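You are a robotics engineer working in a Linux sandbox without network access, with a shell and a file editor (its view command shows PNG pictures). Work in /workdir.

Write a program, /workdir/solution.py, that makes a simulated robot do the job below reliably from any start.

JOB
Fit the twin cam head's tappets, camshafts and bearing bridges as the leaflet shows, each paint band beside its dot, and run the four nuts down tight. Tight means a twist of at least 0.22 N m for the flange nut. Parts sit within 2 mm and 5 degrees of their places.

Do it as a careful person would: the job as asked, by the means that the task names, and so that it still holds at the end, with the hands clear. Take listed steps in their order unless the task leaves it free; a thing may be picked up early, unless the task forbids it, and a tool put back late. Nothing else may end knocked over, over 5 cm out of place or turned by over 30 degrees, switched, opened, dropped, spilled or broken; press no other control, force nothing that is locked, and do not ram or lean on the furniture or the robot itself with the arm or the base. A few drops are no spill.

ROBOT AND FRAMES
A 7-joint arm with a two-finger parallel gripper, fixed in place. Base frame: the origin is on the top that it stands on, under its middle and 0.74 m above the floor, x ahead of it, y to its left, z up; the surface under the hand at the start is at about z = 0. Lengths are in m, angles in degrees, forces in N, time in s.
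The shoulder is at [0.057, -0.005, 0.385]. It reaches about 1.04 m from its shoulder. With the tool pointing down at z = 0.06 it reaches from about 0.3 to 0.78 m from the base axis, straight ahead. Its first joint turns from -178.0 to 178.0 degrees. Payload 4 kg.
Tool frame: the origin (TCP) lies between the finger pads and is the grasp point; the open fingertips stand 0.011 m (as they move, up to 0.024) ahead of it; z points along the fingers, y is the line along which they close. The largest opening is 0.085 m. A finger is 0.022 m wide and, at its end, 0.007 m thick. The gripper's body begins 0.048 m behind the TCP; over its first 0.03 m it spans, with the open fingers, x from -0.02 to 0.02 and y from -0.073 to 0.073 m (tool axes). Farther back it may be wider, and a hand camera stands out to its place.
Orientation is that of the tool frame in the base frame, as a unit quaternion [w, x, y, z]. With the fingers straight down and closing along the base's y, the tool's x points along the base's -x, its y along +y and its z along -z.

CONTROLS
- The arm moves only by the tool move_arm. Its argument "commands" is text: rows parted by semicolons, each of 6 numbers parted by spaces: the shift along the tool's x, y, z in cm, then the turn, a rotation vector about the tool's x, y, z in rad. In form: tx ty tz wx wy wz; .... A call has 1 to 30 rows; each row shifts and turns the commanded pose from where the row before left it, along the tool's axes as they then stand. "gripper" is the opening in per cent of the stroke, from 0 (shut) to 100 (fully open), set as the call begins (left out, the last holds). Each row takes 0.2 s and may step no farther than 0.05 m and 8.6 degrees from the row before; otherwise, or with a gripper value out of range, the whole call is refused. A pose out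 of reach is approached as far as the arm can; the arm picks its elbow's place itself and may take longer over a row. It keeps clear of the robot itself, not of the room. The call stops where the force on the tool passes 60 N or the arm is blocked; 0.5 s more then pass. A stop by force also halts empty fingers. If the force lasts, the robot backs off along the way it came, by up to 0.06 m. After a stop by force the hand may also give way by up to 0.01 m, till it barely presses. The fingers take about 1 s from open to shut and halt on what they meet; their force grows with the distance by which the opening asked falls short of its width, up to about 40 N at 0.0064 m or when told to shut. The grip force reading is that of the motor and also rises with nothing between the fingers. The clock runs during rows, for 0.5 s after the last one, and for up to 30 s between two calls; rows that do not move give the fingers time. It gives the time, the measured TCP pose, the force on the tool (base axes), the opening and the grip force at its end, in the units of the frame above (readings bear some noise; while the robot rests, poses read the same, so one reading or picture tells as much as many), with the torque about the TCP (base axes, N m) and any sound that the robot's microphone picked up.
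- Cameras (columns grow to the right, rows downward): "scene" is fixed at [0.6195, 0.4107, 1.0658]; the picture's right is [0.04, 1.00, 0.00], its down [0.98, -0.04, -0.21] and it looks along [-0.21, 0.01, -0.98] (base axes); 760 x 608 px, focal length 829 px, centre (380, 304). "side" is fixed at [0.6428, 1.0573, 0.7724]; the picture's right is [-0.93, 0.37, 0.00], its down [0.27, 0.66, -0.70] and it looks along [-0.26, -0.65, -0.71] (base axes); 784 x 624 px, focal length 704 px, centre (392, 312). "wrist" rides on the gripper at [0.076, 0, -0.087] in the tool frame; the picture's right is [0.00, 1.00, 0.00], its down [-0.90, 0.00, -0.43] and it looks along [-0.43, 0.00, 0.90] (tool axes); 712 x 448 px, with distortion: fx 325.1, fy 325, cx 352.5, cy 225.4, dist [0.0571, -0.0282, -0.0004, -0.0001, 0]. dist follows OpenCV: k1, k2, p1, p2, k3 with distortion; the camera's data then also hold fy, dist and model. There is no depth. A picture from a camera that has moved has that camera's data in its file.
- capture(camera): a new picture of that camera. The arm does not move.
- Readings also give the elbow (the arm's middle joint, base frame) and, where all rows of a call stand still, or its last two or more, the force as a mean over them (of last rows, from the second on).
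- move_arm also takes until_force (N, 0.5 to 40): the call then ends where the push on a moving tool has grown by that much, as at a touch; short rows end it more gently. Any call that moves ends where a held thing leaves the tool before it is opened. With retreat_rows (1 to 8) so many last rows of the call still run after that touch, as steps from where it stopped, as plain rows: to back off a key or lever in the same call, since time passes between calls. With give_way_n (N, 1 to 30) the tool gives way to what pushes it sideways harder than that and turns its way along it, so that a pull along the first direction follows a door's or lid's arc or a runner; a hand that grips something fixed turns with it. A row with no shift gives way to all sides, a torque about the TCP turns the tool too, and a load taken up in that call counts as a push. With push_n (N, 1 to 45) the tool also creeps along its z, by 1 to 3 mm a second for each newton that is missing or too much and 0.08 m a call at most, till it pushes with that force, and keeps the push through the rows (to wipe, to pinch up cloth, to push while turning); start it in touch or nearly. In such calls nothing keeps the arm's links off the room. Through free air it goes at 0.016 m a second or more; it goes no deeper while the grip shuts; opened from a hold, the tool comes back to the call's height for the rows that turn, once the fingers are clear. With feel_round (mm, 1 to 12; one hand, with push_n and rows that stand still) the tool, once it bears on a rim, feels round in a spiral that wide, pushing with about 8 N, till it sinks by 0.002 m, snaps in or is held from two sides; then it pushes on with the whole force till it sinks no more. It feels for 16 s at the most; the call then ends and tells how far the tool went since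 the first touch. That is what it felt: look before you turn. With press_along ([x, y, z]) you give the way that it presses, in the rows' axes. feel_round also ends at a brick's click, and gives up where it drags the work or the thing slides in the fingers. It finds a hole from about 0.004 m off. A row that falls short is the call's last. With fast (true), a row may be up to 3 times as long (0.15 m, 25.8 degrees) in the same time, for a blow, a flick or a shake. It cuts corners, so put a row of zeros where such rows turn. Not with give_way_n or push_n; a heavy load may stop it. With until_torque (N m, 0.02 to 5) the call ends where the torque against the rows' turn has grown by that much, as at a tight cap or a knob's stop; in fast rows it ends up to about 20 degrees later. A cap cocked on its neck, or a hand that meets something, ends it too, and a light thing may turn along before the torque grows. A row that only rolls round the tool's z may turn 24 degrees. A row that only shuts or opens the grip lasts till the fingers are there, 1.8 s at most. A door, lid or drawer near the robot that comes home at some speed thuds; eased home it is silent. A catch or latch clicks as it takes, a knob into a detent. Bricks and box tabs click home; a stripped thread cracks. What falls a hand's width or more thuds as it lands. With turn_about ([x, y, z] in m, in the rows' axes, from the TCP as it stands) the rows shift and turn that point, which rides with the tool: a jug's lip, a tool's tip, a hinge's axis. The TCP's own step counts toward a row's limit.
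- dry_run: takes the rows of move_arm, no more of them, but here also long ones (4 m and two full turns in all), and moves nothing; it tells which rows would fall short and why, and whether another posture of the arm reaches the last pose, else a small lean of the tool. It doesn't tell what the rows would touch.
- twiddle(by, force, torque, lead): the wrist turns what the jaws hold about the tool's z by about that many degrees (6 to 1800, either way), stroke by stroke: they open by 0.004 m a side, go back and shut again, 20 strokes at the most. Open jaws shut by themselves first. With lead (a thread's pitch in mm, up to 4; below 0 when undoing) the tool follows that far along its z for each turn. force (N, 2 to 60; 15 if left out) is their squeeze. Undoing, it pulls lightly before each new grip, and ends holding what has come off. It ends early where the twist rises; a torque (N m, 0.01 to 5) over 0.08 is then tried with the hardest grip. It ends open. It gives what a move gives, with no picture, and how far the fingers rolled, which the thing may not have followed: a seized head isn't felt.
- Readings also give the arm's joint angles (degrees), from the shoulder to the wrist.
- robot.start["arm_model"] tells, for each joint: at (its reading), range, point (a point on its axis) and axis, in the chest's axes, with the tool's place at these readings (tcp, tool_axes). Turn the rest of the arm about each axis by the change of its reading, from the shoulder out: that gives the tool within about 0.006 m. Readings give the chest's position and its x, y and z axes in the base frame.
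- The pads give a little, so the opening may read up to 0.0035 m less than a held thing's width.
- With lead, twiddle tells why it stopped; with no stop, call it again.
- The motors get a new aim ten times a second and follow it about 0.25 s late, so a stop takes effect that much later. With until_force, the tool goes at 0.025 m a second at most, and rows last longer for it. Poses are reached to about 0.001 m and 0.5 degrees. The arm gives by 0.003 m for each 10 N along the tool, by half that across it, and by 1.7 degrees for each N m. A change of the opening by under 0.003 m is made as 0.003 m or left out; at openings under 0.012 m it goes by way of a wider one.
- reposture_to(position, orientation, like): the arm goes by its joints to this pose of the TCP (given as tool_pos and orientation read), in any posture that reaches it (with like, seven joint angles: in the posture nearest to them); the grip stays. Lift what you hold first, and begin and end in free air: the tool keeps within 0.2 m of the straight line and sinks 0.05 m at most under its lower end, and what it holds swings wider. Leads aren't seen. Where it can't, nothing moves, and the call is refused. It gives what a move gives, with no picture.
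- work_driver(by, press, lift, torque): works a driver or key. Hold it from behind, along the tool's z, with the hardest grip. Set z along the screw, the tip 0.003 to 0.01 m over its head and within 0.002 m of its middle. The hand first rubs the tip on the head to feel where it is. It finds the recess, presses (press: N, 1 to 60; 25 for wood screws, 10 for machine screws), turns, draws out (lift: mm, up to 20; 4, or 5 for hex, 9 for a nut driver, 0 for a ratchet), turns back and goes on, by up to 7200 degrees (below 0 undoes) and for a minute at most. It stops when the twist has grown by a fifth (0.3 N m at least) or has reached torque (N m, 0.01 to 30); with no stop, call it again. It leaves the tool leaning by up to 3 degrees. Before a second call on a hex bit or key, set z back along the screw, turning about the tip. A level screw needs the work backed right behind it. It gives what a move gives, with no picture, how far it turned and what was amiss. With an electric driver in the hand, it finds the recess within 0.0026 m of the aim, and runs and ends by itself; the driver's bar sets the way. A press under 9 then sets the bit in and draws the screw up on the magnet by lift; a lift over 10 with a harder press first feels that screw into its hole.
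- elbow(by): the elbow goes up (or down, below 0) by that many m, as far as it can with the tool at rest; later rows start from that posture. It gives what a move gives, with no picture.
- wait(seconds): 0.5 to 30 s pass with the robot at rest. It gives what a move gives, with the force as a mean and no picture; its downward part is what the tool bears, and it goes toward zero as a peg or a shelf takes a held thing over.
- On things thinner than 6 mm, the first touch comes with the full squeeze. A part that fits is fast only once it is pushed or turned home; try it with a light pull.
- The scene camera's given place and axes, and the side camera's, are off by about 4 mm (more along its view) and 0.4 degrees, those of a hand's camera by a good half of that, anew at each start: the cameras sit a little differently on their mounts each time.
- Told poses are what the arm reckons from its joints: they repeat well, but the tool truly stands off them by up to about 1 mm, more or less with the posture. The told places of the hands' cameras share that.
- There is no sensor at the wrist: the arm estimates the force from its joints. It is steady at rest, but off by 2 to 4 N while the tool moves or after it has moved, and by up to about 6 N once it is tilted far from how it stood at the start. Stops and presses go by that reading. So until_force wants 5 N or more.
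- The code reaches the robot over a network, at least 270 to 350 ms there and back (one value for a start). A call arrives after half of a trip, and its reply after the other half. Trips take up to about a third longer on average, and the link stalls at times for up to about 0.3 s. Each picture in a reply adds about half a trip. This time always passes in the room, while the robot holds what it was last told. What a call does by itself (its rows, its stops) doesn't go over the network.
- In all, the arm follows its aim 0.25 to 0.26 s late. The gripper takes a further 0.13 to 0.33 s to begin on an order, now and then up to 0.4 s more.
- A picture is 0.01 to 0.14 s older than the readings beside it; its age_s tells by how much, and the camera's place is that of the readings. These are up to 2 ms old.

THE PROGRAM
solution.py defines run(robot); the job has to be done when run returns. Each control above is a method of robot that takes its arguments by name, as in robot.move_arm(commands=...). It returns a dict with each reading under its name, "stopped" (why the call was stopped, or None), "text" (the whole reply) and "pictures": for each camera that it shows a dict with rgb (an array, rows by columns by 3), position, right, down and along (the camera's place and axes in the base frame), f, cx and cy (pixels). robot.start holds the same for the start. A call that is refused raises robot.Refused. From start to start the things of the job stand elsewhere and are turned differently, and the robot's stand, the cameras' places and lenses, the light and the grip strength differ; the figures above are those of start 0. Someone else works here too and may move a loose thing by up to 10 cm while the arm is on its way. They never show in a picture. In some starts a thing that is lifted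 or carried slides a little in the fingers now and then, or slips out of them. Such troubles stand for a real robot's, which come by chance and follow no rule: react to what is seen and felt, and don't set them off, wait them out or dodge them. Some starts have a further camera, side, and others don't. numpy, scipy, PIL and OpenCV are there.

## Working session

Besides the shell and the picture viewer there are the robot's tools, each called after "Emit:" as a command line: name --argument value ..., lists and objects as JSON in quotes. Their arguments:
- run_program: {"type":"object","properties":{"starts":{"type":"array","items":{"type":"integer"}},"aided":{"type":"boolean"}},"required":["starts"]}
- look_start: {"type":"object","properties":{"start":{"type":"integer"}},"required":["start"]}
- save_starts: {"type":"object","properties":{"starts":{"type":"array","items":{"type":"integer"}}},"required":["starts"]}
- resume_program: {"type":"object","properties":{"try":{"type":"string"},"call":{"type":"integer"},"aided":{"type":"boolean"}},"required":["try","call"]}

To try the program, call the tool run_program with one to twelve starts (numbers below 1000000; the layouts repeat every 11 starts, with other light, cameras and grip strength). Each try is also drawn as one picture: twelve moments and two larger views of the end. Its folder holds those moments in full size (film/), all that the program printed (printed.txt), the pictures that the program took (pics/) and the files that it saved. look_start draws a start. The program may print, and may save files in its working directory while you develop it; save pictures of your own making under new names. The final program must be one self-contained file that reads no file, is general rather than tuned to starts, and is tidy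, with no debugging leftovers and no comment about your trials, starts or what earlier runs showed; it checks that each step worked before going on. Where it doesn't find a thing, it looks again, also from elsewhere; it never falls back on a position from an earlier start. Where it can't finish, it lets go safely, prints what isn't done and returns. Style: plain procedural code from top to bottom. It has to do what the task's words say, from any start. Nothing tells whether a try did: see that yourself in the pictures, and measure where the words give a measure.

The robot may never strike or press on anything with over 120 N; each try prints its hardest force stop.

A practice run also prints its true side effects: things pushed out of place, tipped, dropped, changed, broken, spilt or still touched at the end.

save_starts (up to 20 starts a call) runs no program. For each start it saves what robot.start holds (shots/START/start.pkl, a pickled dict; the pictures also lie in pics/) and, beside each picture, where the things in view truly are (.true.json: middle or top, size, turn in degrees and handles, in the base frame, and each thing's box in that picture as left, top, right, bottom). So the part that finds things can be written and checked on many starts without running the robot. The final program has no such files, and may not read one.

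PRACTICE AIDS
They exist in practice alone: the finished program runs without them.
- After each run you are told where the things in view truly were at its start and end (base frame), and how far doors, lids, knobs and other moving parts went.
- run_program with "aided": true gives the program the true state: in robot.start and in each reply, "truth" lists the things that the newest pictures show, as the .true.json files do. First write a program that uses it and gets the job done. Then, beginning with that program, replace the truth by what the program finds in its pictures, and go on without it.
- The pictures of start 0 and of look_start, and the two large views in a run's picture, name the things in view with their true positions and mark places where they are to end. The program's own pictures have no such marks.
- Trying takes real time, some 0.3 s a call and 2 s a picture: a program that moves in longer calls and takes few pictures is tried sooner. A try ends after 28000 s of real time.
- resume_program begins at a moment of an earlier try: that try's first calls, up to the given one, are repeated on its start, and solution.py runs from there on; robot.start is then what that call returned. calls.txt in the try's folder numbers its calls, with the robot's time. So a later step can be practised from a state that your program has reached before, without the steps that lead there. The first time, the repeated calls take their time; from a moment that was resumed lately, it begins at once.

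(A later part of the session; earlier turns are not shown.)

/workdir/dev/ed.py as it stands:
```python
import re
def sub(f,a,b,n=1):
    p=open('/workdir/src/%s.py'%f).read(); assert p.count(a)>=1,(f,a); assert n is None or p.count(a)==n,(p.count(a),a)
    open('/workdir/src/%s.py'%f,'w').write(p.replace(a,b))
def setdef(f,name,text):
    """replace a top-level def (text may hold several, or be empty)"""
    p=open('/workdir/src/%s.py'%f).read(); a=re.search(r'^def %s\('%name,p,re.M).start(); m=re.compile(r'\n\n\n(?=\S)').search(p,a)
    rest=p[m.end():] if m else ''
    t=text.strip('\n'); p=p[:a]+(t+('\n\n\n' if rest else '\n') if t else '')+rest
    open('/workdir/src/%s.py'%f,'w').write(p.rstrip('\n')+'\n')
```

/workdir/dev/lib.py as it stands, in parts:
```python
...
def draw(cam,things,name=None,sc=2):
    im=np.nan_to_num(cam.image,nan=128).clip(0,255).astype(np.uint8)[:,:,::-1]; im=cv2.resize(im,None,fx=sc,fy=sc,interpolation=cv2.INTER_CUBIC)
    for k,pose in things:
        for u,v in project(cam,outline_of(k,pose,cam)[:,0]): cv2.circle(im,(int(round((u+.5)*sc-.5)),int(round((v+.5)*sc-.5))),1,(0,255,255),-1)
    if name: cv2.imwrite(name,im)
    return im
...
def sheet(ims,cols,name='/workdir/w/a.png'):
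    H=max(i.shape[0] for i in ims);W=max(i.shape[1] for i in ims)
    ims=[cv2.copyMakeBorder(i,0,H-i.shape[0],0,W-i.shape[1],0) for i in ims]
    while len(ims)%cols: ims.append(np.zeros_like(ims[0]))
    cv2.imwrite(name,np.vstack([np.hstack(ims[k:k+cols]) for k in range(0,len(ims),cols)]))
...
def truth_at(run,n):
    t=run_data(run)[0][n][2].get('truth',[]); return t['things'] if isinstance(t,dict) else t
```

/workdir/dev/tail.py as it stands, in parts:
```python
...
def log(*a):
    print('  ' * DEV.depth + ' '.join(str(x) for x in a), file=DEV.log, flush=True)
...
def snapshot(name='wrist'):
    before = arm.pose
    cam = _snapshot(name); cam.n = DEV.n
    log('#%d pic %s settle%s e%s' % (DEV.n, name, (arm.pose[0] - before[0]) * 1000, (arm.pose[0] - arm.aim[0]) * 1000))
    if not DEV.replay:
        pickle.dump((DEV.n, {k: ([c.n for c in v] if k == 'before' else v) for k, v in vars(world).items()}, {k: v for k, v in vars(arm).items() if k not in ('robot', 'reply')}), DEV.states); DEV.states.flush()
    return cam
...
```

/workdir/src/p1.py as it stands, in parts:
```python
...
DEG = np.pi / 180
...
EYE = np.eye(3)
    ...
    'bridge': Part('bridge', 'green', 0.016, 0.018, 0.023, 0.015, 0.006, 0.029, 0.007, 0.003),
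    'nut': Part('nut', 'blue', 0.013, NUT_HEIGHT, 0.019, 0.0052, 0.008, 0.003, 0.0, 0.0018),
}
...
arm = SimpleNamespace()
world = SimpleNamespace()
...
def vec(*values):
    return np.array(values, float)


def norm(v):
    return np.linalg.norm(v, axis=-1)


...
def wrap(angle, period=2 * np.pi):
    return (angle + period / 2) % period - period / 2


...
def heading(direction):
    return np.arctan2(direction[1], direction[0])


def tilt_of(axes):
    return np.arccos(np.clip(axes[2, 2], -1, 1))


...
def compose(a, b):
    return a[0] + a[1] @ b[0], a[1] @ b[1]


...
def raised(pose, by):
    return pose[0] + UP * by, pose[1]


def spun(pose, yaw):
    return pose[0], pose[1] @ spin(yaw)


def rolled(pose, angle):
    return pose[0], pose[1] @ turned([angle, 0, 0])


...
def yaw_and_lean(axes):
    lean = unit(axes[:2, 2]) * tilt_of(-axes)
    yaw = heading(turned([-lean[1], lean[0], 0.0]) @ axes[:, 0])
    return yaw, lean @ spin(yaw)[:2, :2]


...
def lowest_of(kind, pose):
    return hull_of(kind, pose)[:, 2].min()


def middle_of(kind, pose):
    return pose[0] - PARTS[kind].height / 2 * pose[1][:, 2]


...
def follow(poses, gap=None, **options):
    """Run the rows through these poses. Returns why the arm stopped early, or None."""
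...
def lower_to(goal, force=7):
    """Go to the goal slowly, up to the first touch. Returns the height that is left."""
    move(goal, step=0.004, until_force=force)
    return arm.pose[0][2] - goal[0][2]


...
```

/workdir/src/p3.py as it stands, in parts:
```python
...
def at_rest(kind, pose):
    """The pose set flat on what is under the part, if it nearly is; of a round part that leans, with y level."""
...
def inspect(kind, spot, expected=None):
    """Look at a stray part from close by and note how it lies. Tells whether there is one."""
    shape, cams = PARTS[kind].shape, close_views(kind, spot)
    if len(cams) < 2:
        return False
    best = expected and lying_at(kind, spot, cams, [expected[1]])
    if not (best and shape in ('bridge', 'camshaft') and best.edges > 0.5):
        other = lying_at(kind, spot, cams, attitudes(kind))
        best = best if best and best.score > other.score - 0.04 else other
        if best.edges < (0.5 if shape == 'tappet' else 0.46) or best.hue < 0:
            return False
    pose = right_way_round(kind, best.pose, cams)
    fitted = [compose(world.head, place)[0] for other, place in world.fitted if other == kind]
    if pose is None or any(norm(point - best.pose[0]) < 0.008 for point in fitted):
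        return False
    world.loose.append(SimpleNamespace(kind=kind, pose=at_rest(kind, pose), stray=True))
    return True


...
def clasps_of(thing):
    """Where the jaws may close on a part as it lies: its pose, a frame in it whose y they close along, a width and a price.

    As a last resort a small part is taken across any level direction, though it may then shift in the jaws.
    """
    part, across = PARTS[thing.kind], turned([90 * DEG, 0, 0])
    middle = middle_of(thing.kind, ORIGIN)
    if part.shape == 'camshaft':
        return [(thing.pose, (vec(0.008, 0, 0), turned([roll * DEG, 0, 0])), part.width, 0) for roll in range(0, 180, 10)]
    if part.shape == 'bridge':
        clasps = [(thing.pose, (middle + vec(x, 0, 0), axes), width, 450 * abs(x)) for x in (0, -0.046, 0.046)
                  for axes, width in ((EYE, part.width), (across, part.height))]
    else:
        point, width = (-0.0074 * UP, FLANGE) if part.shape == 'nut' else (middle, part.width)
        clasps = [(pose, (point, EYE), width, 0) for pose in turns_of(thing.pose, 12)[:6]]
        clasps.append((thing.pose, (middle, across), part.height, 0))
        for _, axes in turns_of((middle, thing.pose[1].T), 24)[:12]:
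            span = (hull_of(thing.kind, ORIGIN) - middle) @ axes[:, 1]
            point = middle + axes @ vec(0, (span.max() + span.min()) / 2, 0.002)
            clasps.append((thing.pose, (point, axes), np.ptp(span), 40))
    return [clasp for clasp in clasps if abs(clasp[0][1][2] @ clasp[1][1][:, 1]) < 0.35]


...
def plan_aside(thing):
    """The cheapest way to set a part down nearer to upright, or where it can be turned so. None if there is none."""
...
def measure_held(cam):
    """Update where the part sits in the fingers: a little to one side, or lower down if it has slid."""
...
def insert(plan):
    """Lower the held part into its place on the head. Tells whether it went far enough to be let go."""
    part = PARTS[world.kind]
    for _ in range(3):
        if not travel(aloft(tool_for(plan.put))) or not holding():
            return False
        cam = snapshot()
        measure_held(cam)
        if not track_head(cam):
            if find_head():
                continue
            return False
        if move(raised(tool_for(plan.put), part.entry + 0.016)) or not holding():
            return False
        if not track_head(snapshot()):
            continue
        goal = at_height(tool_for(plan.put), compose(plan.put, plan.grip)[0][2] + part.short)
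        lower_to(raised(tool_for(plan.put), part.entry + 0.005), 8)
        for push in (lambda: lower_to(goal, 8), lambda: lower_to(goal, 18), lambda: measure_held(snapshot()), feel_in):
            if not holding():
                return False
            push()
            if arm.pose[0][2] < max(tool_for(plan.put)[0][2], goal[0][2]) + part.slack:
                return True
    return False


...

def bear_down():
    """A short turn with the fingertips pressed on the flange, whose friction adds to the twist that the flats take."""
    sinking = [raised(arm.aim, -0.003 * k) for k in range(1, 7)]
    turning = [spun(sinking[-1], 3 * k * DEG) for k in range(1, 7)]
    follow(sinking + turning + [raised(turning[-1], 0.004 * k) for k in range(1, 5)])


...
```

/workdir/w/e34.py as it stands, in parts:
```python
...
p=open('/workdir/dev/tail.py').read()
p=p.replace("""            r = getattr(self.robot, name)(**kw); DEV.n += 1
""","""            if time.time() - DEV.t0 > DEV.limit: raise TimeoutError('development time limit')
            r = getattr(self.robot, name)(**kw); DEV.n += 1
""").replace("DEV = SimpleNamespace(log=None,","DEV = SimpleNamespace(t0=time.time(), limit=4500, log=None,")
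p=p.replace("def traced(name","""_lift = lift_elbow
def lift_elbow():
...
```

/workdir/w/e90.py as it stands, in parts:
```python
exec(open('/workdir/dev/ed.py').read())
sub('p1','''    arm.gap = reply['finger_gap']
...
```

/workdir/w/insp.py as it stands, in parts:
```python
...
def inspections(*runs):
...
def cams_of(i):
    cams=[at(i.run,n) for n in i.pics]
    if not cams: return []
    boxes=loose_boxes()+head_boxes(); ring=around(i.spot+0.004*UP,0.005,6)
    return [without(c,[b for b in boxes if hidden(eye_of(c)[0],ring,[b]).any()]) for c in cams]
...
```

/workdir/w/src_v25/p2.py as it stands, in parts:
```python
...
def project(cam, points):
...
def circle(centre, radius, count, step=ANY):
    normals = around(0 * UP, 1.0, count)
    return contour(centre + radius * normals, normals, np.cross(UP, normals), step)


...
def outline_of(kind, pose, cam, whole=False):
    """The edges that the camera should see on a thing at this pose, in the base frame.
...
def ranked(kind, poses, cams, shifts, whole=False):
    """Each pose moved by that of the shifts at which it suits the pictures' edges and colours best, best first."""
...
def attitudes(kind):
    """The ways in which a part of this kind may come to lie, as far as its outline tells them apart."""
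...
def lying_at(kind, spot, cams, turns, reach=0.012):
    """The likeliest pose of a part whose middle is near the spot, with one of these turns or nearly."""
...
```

View /workdir/w/a.png

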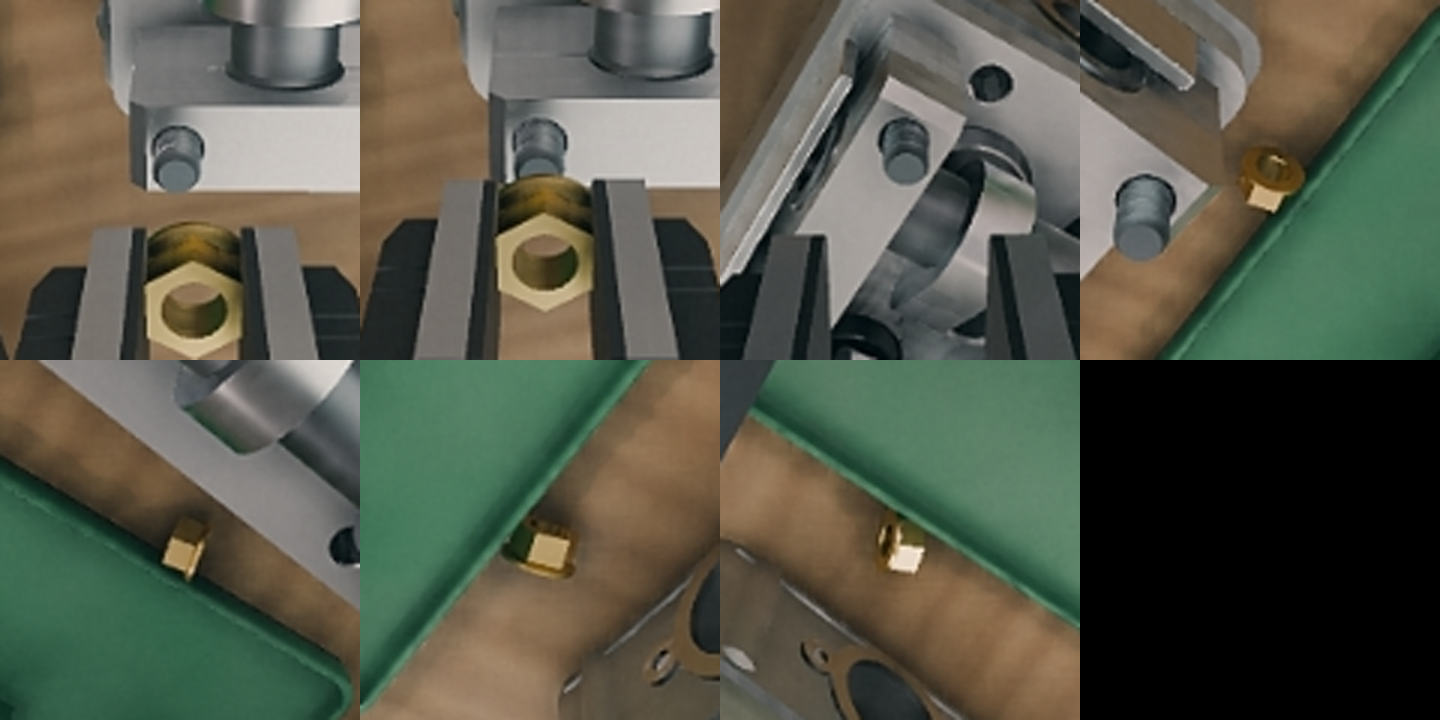

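```bash
cd /workdir && cat > w/t80.py <<'EOF'
import re,glob,sys
import numpy as np
rows=[]
for f in sorted(glob.glob('/workdir/runs/0[23]*/log.txt')):
    L=open(f).read().split('\n'); kind=None; seq=[]
    for i,l in enumerate(L):
        m=re.search(r'> pick \{(.*?) <',l)
        if m: kind=m.group(1)
        if '> insert' in l: seq=[]; mh=[]
        if kind=='nut':
            m=re.search(r'<\[(.*?)\] y.*e\[(.*?)\] F\[(.*?)\].*(until_force|push_n)=(\d+)',l)
            if m: seq.append('z%.1f e%s F%.0f%s'%(float(m.group(1).split()[2]),','.join(m.group(2).split()),float(m.group(3).split()[2]),'*' if 'stopped in' in l else '')+(' FEEL '+l[-150:] if m.group(4)=='push_n' else ''))
            m=re.search(r'measure_held.* n(\d+) s(\S+) m\S+ d\[(.*?)\]',l)
            if m and 'mh' in dir(): mh.append('s%s d%s'%(m.group(2),','.join(m.group(3).split())))
            if '< insert' in l:
                nxt=next((x for x in L[i:] if '< find_nut ' in x),'')
                rows.append((f.split('/')[-2],seq[1:],mh,'None' not in nxt))
print(len(rows),'stopped',sum('*' in r[1][0] for r in rows if r[1]))
for r in rows:
    if r[1] and ('*' in r[1][0] or len(r[1])>1 or float(r[1][0].split(' F')[0].split(',')[-1])>0.9): print(r[0][2:],' | '.join(r[1]),r[2][-1:], '' if r[3] else 'LOST')
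print([r[1][0] for r in rows if r[1] and '*' not in r[1][0]][-40:])
EOF
python3 w/t80.py | cut -c1-330
```

```text
165 stopped 26
1_start0 z141.4 e0.7,-0.2,2.6 F1 | z141.2 e0.4,-0.4,2.4 F2 | z136.6 e-1.4,-1.5,-2.2 F-3* FEEL rst touch: [-0.002, -0.0013, -0.0043] ; stopped in row 2: it sank and bears again, or is held from two sides; the commanded pose is now the measured o ['s1.00 d-1.2,0.3,0.2'] 
1_start0 z140.5 e-0.6,0.3,1.7 F1 ['s1.00 d-1.,0.1,0.2'] 
2_start10 z140.9 e-0.6,0.6,1.9 F5 | z139.0 e-1.,-0.2,-0. F-1 ['s0.79 d-0.4,0.2,0.1'] 
2_start10 z139.0 e0.5,-0.3,-0. F-2* ['s0.29 d0.,-0.,-1.9'] 
2_start13 z140.1 e-0.2,-0.1,1.3 F3 ['s1.00 d-0.7,0.1,0.2'] 
2_start27 z140.5 e1.3,-0.1,1.7 F3 ['s1.00 d-0.6,-0.2,0.2'] 
2_start27 z140.0 e-0.7,0.2,1.2 F4 ['s1.00 d-0.6,-0.,0.2'] 
2_start28 z140.4 e-0.2,0.1,1.3 F2 ['s0.58 d-0.,0.1,1.4'] 
2_start28 z140.4 e-1.1,0.4,1.4 F-1* ['s0.41 d0.,-0.,-0.8'] 
2_start30 z141.4 e0.6,0.3,2.6 F2* | z141.2 e0.6,0.5,2.4 F5 | z136.7 e-0.9,-1.7,-2.1 F2* FEEL st touch: [-0.0016, -0.0025, -0.0047] ; stopped in row 2: it sank and bears again, or is held from two sides; the commanded pose is now the measured o ['s0.80 d-1.,-0.3,0.1'] 
2_start30 z138.8 e-0.3,0.7,-0.2 F1* ['s0.77 d-0.7,-0.,0.1'] 
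2_start37 z139.9 e-0.1,-1.1,0.8 F3* ['s0.93 d-0.5,-0.,0.1'] 
2_start39 z141.1 e-0.2,0.1,2.1 F6 | z138.8 e-0.5,-1.1,-0.2 F9 ['s0.52 d-0.,0.,0.'] 
2_start40 z140.4 e-0.3,0.9,1.6 F2 ['s0.75 d-0.8,0.4,0.2'] 
2_start40 z139.2 e0.,-0.9,0.2 F-1* ['s0.86 d-1.2,0.3,0.2'] 
4_start10 z140.0 e0.5,-0.3,1.2 F2 ['s1.00 d-1.,-0.4,-0.2'] 
4_start13 z139.8 e0.1,-0.3,1.1 F3 ['s1.00 d-1.,-0.2,-0.2'] 
4_start13 z140.3 e-0.1,-0.1,1.2 F3 ['s0.75 d-0.5,-0.2,-0.1'] 
4_start28 z140.4 e0.6,0.8,1.6 F3 ['s0.26 d-0.,-0.,-0.5'] 
4_start30 z139.9 e0.4,-0.6,1.1 F5 ['s1.00 d-0.8,0.1,-0.2'] 
4_start30 z141.5 e0.6,0.2,2.7 F2* | z141.3 e0.6,0.3,2.5 F10 | z137.9 e4.1,-5.2,-0.9 F2* FEEL rst touch: [0.0034, -0.0055, -0.0035] ; stopped in row 2: it sank and bears again, or is held from two sides; the commanded pose is now the measured o ['s1.00 d-1.1,0.4,-0.1'] 
4_start30 z138.5 e-0.1,0.5,-0.5 F2* ['s0.70 d-0.,0.4,-1.2'] 
4_start31 z140.5 e-0.5,-0.2,1.7 F3 ['s0.75 d-1.,0.1,-0.1'] 
4_start31 z138.9 e0.5,0.7,-0.1 F2* ['s0.70 d-0.7,0.3,-0.1'] 
4_start41 z140.5 e-0.3,0.6,1.7 F2* ['s0.59 d0.,-0.,-0.'] LOST
4_start41 z138.4 e-0.4,-1.,-0.3 F1* ['s1.00 d-0.2,0.3,-0.2'] 
5_start13 z138.5 e-1.,0.4,-0.6 F1* ['s0.69 d-0.,-0.1,-1.2'] 
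6_start42 z140.6 e-0.3,0.4,1.8 F4 ['s0.58 d-0.,0.3,-0.6'] 
6_start42 z138.5 e1.,0.5,-0.5 F0* ['s0.76 d-0.3,0.1,-0.1'] 
6_start44 z140.0 e-0.2,0.1,1.2 F4 ['s1.00 d-0.5,-0.1,-0.2'] 
6_start45 z140.3 e0.4,0.3,1.5 F4 ['s0.57 d-0.,-0.5,-0.2'] 
6_start46 z142.8 e0.7,-0.6,3.7 F2* | z142.5 e0.6,-0.3,3.4 F11 | z138.3 e-1.2,-0.2,-3.8 F-2 FEEL  -2.2] T0.14 g12.8/34 j7 8 push_n=10 feel_round=3 press_along=[-0.155 -0.00337 0.9879] the tool went since the first touch: [0.0006, -0.0001, -0.0009] ['s0.93 d-0.,0.3,-0.1'] 
6_start47 z139.9 e0.9,-0.9,1.1 F5 ['s0.93 d-0.9,-0.1,-0.2'] 
6_start48 z140.6 e-0.3,0.9,1.8 F3 ['s0.73 d-0.6,-0.2,-0.1'] 
6_start48 z138.5 e-1.,-0.2,-0.3 F2* ['s0.79 d-0.9,-0.1,-0.2'] 
6_start48 z139.1 e-0.6,-0.8,0. F1* ['s0.93 d-0.,-0.2,-0.2'] 
6_start49 z141.3 e1.1,0.4,2.6 F7 | z141.3 e1.1,0.5,2.6 F7 | z137.6 e-2.2,-0.2,-2.5 F0* FEEL st touch: [-0.0028, -0.0007, -0.0039] ; stopped in row 2: it sank and bears again, or is held from two sides; the commanded pose is now the measured o ['s1.00 d-0.,0.2,-0.1'] 
6_start50 z141.2 e0.6,-0.,2.4 F5 | z140.8 e0.7,-0.4,2. F5 ['s1.00 d0.,-0.3,-0.1'] 
6_start50 z139.1 e0.1,0.,0.1 F2* ['s0.48 d-0.,-0.4,-0.6'] 
6_start51 z138.4 e-0.7,-0.8,-0.4 F3* ['s0.78 d-0.9,0.5,-0.'] 
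6_start51 z138.8 e0.,-0.6,-0.1 F1* ['s0.93 d-0.3,-0.1,-0.2'] 
6_start52 z140.4 e-0.3,-0.9,1.6 F3 ['s1.00 d-0.9,0.,-0.2'] 
6_start52 z140.8 e0.1,-0.2,2. F2* | z140.3 e-0.1,-0.8,1.5 F5 ['s1.00 d-1.,-0.1,-0.2'] 
6_start52 z140.3 e0.6,0.1,1.5 F2 ['s0.73 d-1.,0.,-0.2'] 
6_start52 z139.9 e0.1,1.2,1. F2 ['s0.63 d-0.,0.5,-2.'] 
2_start10 z139.8 e0.1,0.,1.1 F2 ['s0.97 d0.1,-0.3,0.'] 
2_start28 z140.1 e-0.9,-0.8,1. F4 ['s0.38 d0.,-0.2,0.2'] 
2_start30 z141.4 e0.2,0.5,2.6 F2* | z141.1 e0.6,0.4,2.3 F11 | z136.5 e0.9,-2.5,-4.2 F9 FEEL .6 8.7] T-0.13 g12.7/40 j7 -21 push_n=10 feel_round=3 press_along=[0.0009949 -0.0016 1] the tool went since the first touch: [0.0012, -0.0005, -0.001] ['s1.00 d-0.,0.,-0.1'] 
2_start30 z140.4 e-0.2,-0.6,1.6 F3 ['s1.00 d-1.1,0.3,-0.1'] 
2_start30 z138.2 e-0.1,0.4,-0.6 F0* ['s0.71 d-0.,0.1,-1.7'] 
2_start30 z138.9 e0.,0.3,-0. F2* ['s0.68 d-0.,0.,-1.6'] 
2_start41 z140.1 e0.5,-0.2,1.3 F4 ['s1.00 d0.1,-0.,-0.2'] 
2_start41 z140.6 e0.1,0.5,1.9 F2* | z140.5 e0.3,0.7,1.8 F6 ['s0.58 d-0.,0.3,-0.2'] LOST
2_start43 z141.1 e-1.1,0.4,2. F4 ['s0.71 d-1.1,0.2,-0.2'] 
2_start45 z140.4 e0.2,0.5,1.6 F4 ['s0.97 d-0.3,-0.2,-0.2'] 
2_start48 z140.6 e0.,0.4,1.8 F3 | z139.5 e-0.6,0.2,0.7 F1 ['s0.73 d-0.8,-0.,-0.1'] 
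2_start48 z138.4 e-0.3,-0.8,-0.4 F1* ['s1.00 d-0.6,-0.1,-0.2'] 
2_start48 z139.0 e-0.7,-0.7,-0.1 F1* ['s0.90 d-0.4,0.1,-0.1'] 
['z138.8 e0.5,-0.9,0.1 F2', 'z139.1 e0.6,-0.2,-0. F0', 'z138.2 e-0.3,0.4,-0.6 F-4', 'z139.8 e0.1,0.,1.1 F2', 'z138.4 e-0.9,0.2,-0.7 F-1', 'z139.5 e-0.,-0.5,0.4 F-1', 'z138.5 e1.,-0.4,-0.3 F-2', 'z138.6 e0.1,-0.7,-0.1 F-2', 'z138.3 e-0.9,0.5,-0.5 F0', 'z138.7 e-0.7,0.2,-0.1 F0', 'z138.7 e0.7,0.,-0.1 F2', 'z139.2 e0.5,-0.3,0.4 F0'
```

```bash
cd /workdir && cat > w/t82.py <<'EOF'
import re,glob,os
import numpy as np
out={}
for f in sorted(glob.glob('/workdir/runs/0*/log.txt')):
    if int(f.split('/')[-2][:3])<17: continue
    cur=None
    for l in open(f):
        m=re.search(r'> inspect (.*?) \[(.*?)\]',l)
        if m: cur=[m.group(1),np.array(m.group(2).split(),float),[]]
        m=re.search(r'< lying_at  \{score=(\S+) edges=(\S+) hue=(\S+)',l)
        if m and cur: cur[2].append(tuple(map(float,m.groups())))
        m=re.search(r'INSPECT .*? #(\d+) got (.*) truth ?(?:\[(.*?)\] y(\S+) tilt(\S+))?',l)
        if m and cur and cur[2]:
            real=m.group(3) is not None and np.linalg.norm(np.array(m.group(3).split(),float)-cur[1])<30
            s=max(cur[2]); out.setdefault((cur[0],real),[]).append((round(s[1],2),round(s[2],2),'' if m.group(2)!='False' else 'X',f.split('/')[-2][1:3]+'_'+f.split('start')[1].split('/')[0]))
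            cur=None
for k in sorted(out):
    v=sorted(set(out[k]),reverse=not k[1]); print(k,len(v),' '.join('%.2f/%.2f%s(%s)'%x for x in v[:14]))
EOF
python3 w/t82.py
```

```text
('bridge', False) 15 0.84/0.83(21_0) 0.45/0.72(21_9) 0.42/0.87(21_9) 0.37/0.87(21_9) 0.33/0.86X(21_9) 0.17/0.86X(21_4) 0.17/-0.00X(21_9) 0.16/0.71X(21_9) 0.14/0.88X(21_4) 0.08/0.87X(21_4) 0.08/0.85X(21_9) 0.08/0.85X(21_4) 0.07/0.85X(21_9) 0.07/0.85X(21_4)
('bridge', np.True_) 16 0.56/-0.06X(21_9) 0.64/0.04(21_0) 0.67/-0.19X(21_4) 0.74/0.88(21_2) 0.82/0.79(32_13) 0.82/0.80(32_13) 0.83/0.75(21_0) 0.83/0.79(32_13) 0.83/0.80(32_13) 0.83/0.82(21_0) 0.84/0.79(22_27) 0.84/0.89(21_2) 0.85/0.88(21_0) 0.87/0.82(21_4)
('exhaust camshaft', np.True_) 33 0.54/0.74(23_41) 0.55/0.62(23_9) 0.56/0.72(23_9) 0.57/0.71(23_41) 0.58/0.67(23_2) 0.58/0.73(23_41) 0.59/0.65(23_41) 0.59/0.72(23_30) 0.59/0.72(23_4) 0.59/0.72(23_41) 0.60/0.66(23_41) 0.60/0.75(21_0) 0.61/0.64(23_30) 0.61/0.67(21_2)
('exhaust tappet', False) 2 0.79/0.89(20_0) 0.78/0.90(20_0)
('exhaust tappet', np.True_) 12 0.63/0.55(20_0) 0.65/0.66(20_9) 0.66/0.67(20_0) 0.73/0.62(20_0) 0.74/0.31(20_9) 0.74/0.90(20_9) 0.77/0.52(20_0) 0.78/0.49(20_9) 0.78/0.50(20_0) 0.80/0.68(20_9) 0.81/0.70(20_0) 0.82/0.62(20_0)
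('inlet camshaft', np.False_) 1 0.28/-0.35X(21_4)
('inlet camshaft', np.True_) 55 0.49/0.64(32_41) 0.50/0.70(21_9) 0.51/0.70(21_9) 0.51/0.71(21_9) 0.52/0.68(22_41) 0.53/0.65(22_41) 0.53/0.66(32_41) 0.53/0.67(32_41) 0.53/0.68(22_41) 0.53/0.69(22_41) 0.54/0.63(32_41) 0.54/0.65(21_9) 0.54/0.65(22_41) 0.54/0.69(23_9)
('inlet tappet', np.False_) 20 0.54/0.89(20_2) 0.42/0.75(20_2) 0.41/0.73(20_2) 0.33/0.75X(20_2) 0.31/0.82X(20_2) 0.29/0.86X(20_2) 0.29/0.81X(20_2) 0.28/0.87X(21_2) 0.28/0.83X(20_2) 0.28/0.81X(20_2) 0.27/0.84X(20_2) 0.27/0.78X(20_2) 0.26/0.83X(20_2) 0.26/0.81X(20_2)
('inlet tappet', np.True_) 41 0.22/0.88X(22_31) 0.23/0.88X(22_31) 0.23/0.89X(22_31) 0.36/0.85X(21_2) 0.43/0.85X(21_0) 0.50/0.89(22_31) 0.50/0.89X(22_31) 0.51/0.89(22_31) 0.51/0.89X(22_31) 0.52/0.88(22_31) 0.54/0.88(22_31) 0.54/0.89(22_31) 0.55/0.87(22_31) 0.55/0.89X(22_31)
('nut', np.False_) 16 0.86/0.39(21_4) 0.85/0.36(21_4) 0.77/0.53(21_2) 0.76/0.27(21_4) 0.75/0.61(21_0) 0.75/0.46(21_0) 0.74/0.50(21_0) 0.74/0.46(21_0) 0.71/0.62(21_0) 0.70/0.62(21_0) 0.56/0.42(21_4) 0.52/0.66(21_9) 0.51/0.66(21_9) 0.50/0.68(21_9)
('nut', np.True_) 10 0.42/0.49X(32_41) 0.44/0.48X(32_41) 0.67/0.36(21_2) 0.68/0.51(24_41) 0.76/0.38(21_2) 0.82/0.32(21_4) 0.84/0.18(21_0) 0.85/0.17(21_0) 0.85/0.19(21_0) 0.85/0.30(21_9)
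```

```bash
cd /workdir && sed -i 's/for x in v\[:14\]/for x in v[:20]/' w/t82.py && python3 w/t82.py | grep "^('nut"; cat > w/t83.py <<'EOF'
exec(open('/workdir/w/insp.py').read())
I=[i for i in inspections('032_start41') if i.kind=='nut' and i.real]
ims=[]
for i in I:
    cams=cams_of(i); t0=time.time()
    b=lying_at('nut',i.spot,cams,attitudes('nut')); print(b.score,b.edges,b.hue,middle_of('nut',b.pose),tilt_of(b.pose[1])/DEG,heading(b.pose[1][:,2])/DEG,time.time()-t0,[t for t in truth_at(i.run,i.pics[-1]) if 'nut' in t['name']][:3])
    for c in cams:
        print('  ',ranked('nut',[b.pose],[c],np.zeros((1,3)),True)[0].edges)
        im=np.nan_to_num(c.image,nan=128).clip(0,255).astype(np.uint8)[:,:,::-1]; sc=6
        u,v=project(c,i.spot).astype(int); im=cv2.resize(cv2.copyMakeBorder(im,30,30,30,30,0)[v:v+60,u:u+60],None,fx=sc,fy=sc,interpolation=cv2.INTER_CUBIC)
        for x,y in project(c,outline_of('nut',b.pose,c,True)[:,0]): cv2.circle(im,(int((x-u+30.5)*sc),int((y-v+30.5)*sc)),1,(255,255,0),-1)
        ims.append(im)
sheet(ims,4)
EOF
python3 w/t83.py
```

```text
('nut', np.False_) 16 0.86/0.39(21_4) 0.85/0.36(21_4) 0.77/0.53(21_2) 0.76/0.27(21_4) 0.75/0.61(21_0) 0.75/0.46(21_0) 0.74/0.50(21_0) 0.74/0.46(21_0) 0.71/0.62(21_0) 0.70/0.62(21_0) 0.56/0.42(21_4) 0.52/0.66(21_9) 0.51/0.66(21_9) 0.50/0.68(21_9) 0.22/-0.54X(24_41) 0.21/-0.55X(32_41)
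('nut', np.True_) 10 0.42/0.49X(32_41) 0.44/0.48X(32_41) 0.67/0.36(21_2) 0.68/0.51(24_41) 0.76/0.38(21_2) 0.82/0.32(21_4) 0.84/0.18(21_0) 0.85/0.17(21_0) 0.85/0.19(21_0) 0.85/0.30(21_9)
0.6120632494037801 0.41722550310871814 0.4870943657376549 [0.1296 0.2669 0.0086] 101.05747487287202 99.58693588705994 6.444707870483398 [{'name': 'flange nut', 'centre': [0.66, 0.407, 0.015], 'size': [0.017, 0.017, 0.008], 'yaw': -160.0, 'tilt': 0, 'foot_top_z': [0.011, 0.019]}, {'name': 'flange nut', 'centre': [0.613, 0.39, 0.015], 'size': [0.017, 0.017, 0.008], 'yaw': -160.0, 'tilt': 0, 'foot_top_z': [0.011, 0.019]}, {'name': 'flange nut', 'centre': [0.13, 0.268, 0.008], 'size': [0.017, 0.017, 0.008], 'yaw': -96.0, 'tilt': 104, 'foot_top_z': [-0.002, 0.017]}]
   0.4471597075462341
   0.41424138979478314
   0.4163533720103177
   0.39114754308353766
0.6300311332399194 0.4367580197074196 0.4831827838312495 [0.1291 0.2671 0.0077] 102.5083087101467 99.5893371853347 6.088557243347168 [{'name': 'flange nut', 'centre': [0.312, 0.418, 0.108], 'size': [0.017, 0.017, 0.008], 'yaw': -173.0, 'tilt': 0, 'foot_top_z': [0.104, 0.112]}, {'name': 'flange nut', 'centre': [0.176, 0.237, 0.108], 'size': [0.017, 0.017, 0.008], 'yaw': 147.0, 'tilt': 0, 'foot_top_z': [0.104, 0.112]}, {'name': 'flange nut', 'centre': [0.13, 0.268, 0.008], 'size': [0.017, 0.017, 0.008], 'yaw': -96.0, 'tilt': 104, 'foot_top_z': [-0.002, 0.017]}]
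   0.487373796376315
   0.3920081799680536
   0.4098598794503645
   0.4577902230349454
```

View /workdir/w/a.png

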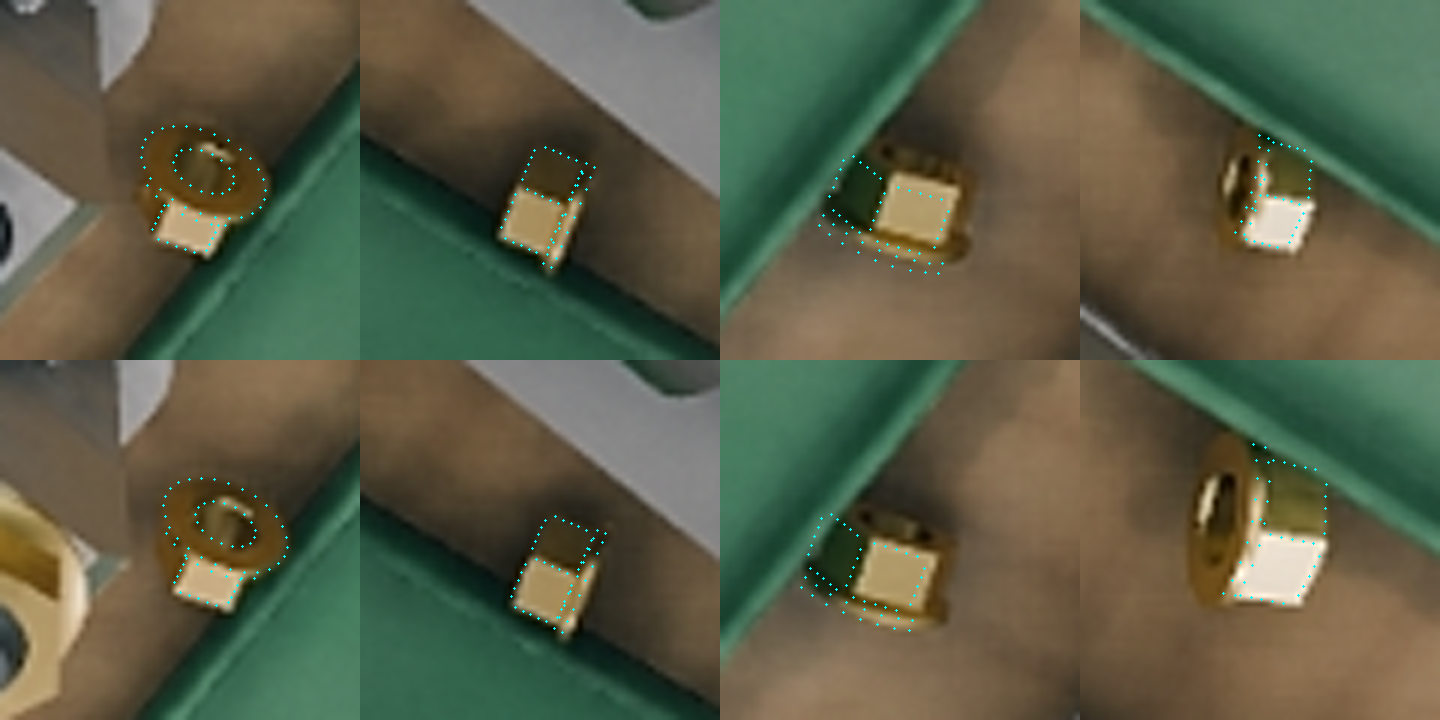

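```bash
cd /workdir && cat > w/e91.py <<'EOF'
exec(open('/workdir/dev/ed.py').read())
sub('p3',"if best.edges < (0.5 if shape == 'tappet' else 0.46) or best.hue < 0:","if best.edges < {'tappet': 0.5, 'nut': 0.36}.get(shape, 0.46) or best.hue < 0:")
sub('p1',"0.0052, 0.008, 0.003, 0.0, 0.0018)","0.0052, 0.008, 0.003, 0.0, 0.0009)")
sub('p3',"for push in (lambda: lower_to(goal, 8), lambda: lower_to(goal, 18), lambda: measure_held(snapshot()), feel_in):",
"""for push in (lambda: lower_to(goal, 8), lambda: lower_to(raised(goal, -0.003), 18),
                     lambda: measure_held(snapshot()), feel_in):""")
setdef('p3','bear_down','''
def bear_down():
    """A short turn with the fingertips pressed on the flange, whose friction adds to the twist that the flats take."""
    if not follow([arm.aim] * 6 + [spun(arm.aim, 3 * k * DEG) for k in range(1, 7)], push_n=25):
        follow([arm.aim] * 6, push_n=3)
''')
sub('p3','''        clasps = [(thing.pose, (middle + vec(x, 0, 0), axes), width, 450 * abs(x)) for x in (0, -0.046, 0.046)
                  for axes, width in ((EYE, part.width), (across, part.height))]
''','''        squared = rolled(compose(thing.pose, (middle, EYE)), -wrap(np.arctan2(*thing.pose[1][2, 1:]), np.pi / 2))
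        clasps = [(pose, (middle + vec(x, 0, 0), axes), width, price + 450 * abs(x))
                  for pose, price in ((thing.pose, 0), (compose(squared, (-middle, EYE)), 40))
                  for x in (0, -0.046, 0.046) for axes, width in ((EYE, part.width), (across, part.height))]
''')
sub('p3',"As a last resort a small part is taken across any level direction, though it may then shift in the jaws.","As a last resort a part that leans is taken across a level direction, though it then shifts in the jaws.")
EOF
python3 w/e91.py && cat > w/t84.py <<'EOF'
exec(open('/workdir/w/insp.py').read())
class Rb:
    def dry_run(self,**k): return {'text':'ok'}
for run,kind in (('032_start41','nut'),('032_start13','bridge')):
    i=[i for i in inspections(run) if i.kind==kind and i.real][0]
    cams=cams_of(i); arm.robot=Rb(); world.refused=[]
    b=lying_at(kind,i.spot,cams,attitudes(kind)); th=SimpleNamespace(kind=kind,pose=at_rest(kind,b.pose),stray=True)
    t0=time.time(); p=plan_aside(th)
    print(kind,middle_of(kind,th.pose),tilt_of(th.pose[1])/DEG,'roll',np.arctan2(*th.pose[1][2,1:])/DEG,'pitch',np.arcsin(th.pose[1][2,0])/DEG,time.time()-t0,lowest_of(kind,th.pose))
    if p: print(' price',p.price,'rank',p.rank,'w',p.width,p.gap,'tool',p.tool[0],np.array(yaw_and_lean(p.tool[1])[1])/DEG,'rest',p.rest[0],yaw_and_lean(compose(p.rest,p.grip)[1])[1]/DEG)
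    if kind=='bridge': sheet([draw(c,[],sc=1) for c in cams],2)
EOF
python3 w/t84.py
```

```text
nut [0.1296 0.2669 0.0081] 100.0 roll 180.0 pitch -80.00000000000006 2.903200149536133 0.0
 price 59.16289688094417 rank 0 w 0.017461974322275114 0.029461974322275115 tool [0.1236 0.2756 0.0254] [50.  0.] rest [0.0723 0.4505 0.0159] [-8.1005 17.6422]
bridge [0.1032 0.3993 0.0175] 143.45031337908296 roll 143.45036397980158 pitch -0.06556205656816247 0.48583388328552246 0.0054504681741978
 price 99.09434191216359 rank 2 w 0.016 0.028 tool [0.1031 0.3993 0.0392] [0.0656 0.    ] rest [0.1427 0.463  0.    ] [0. 0.]
```

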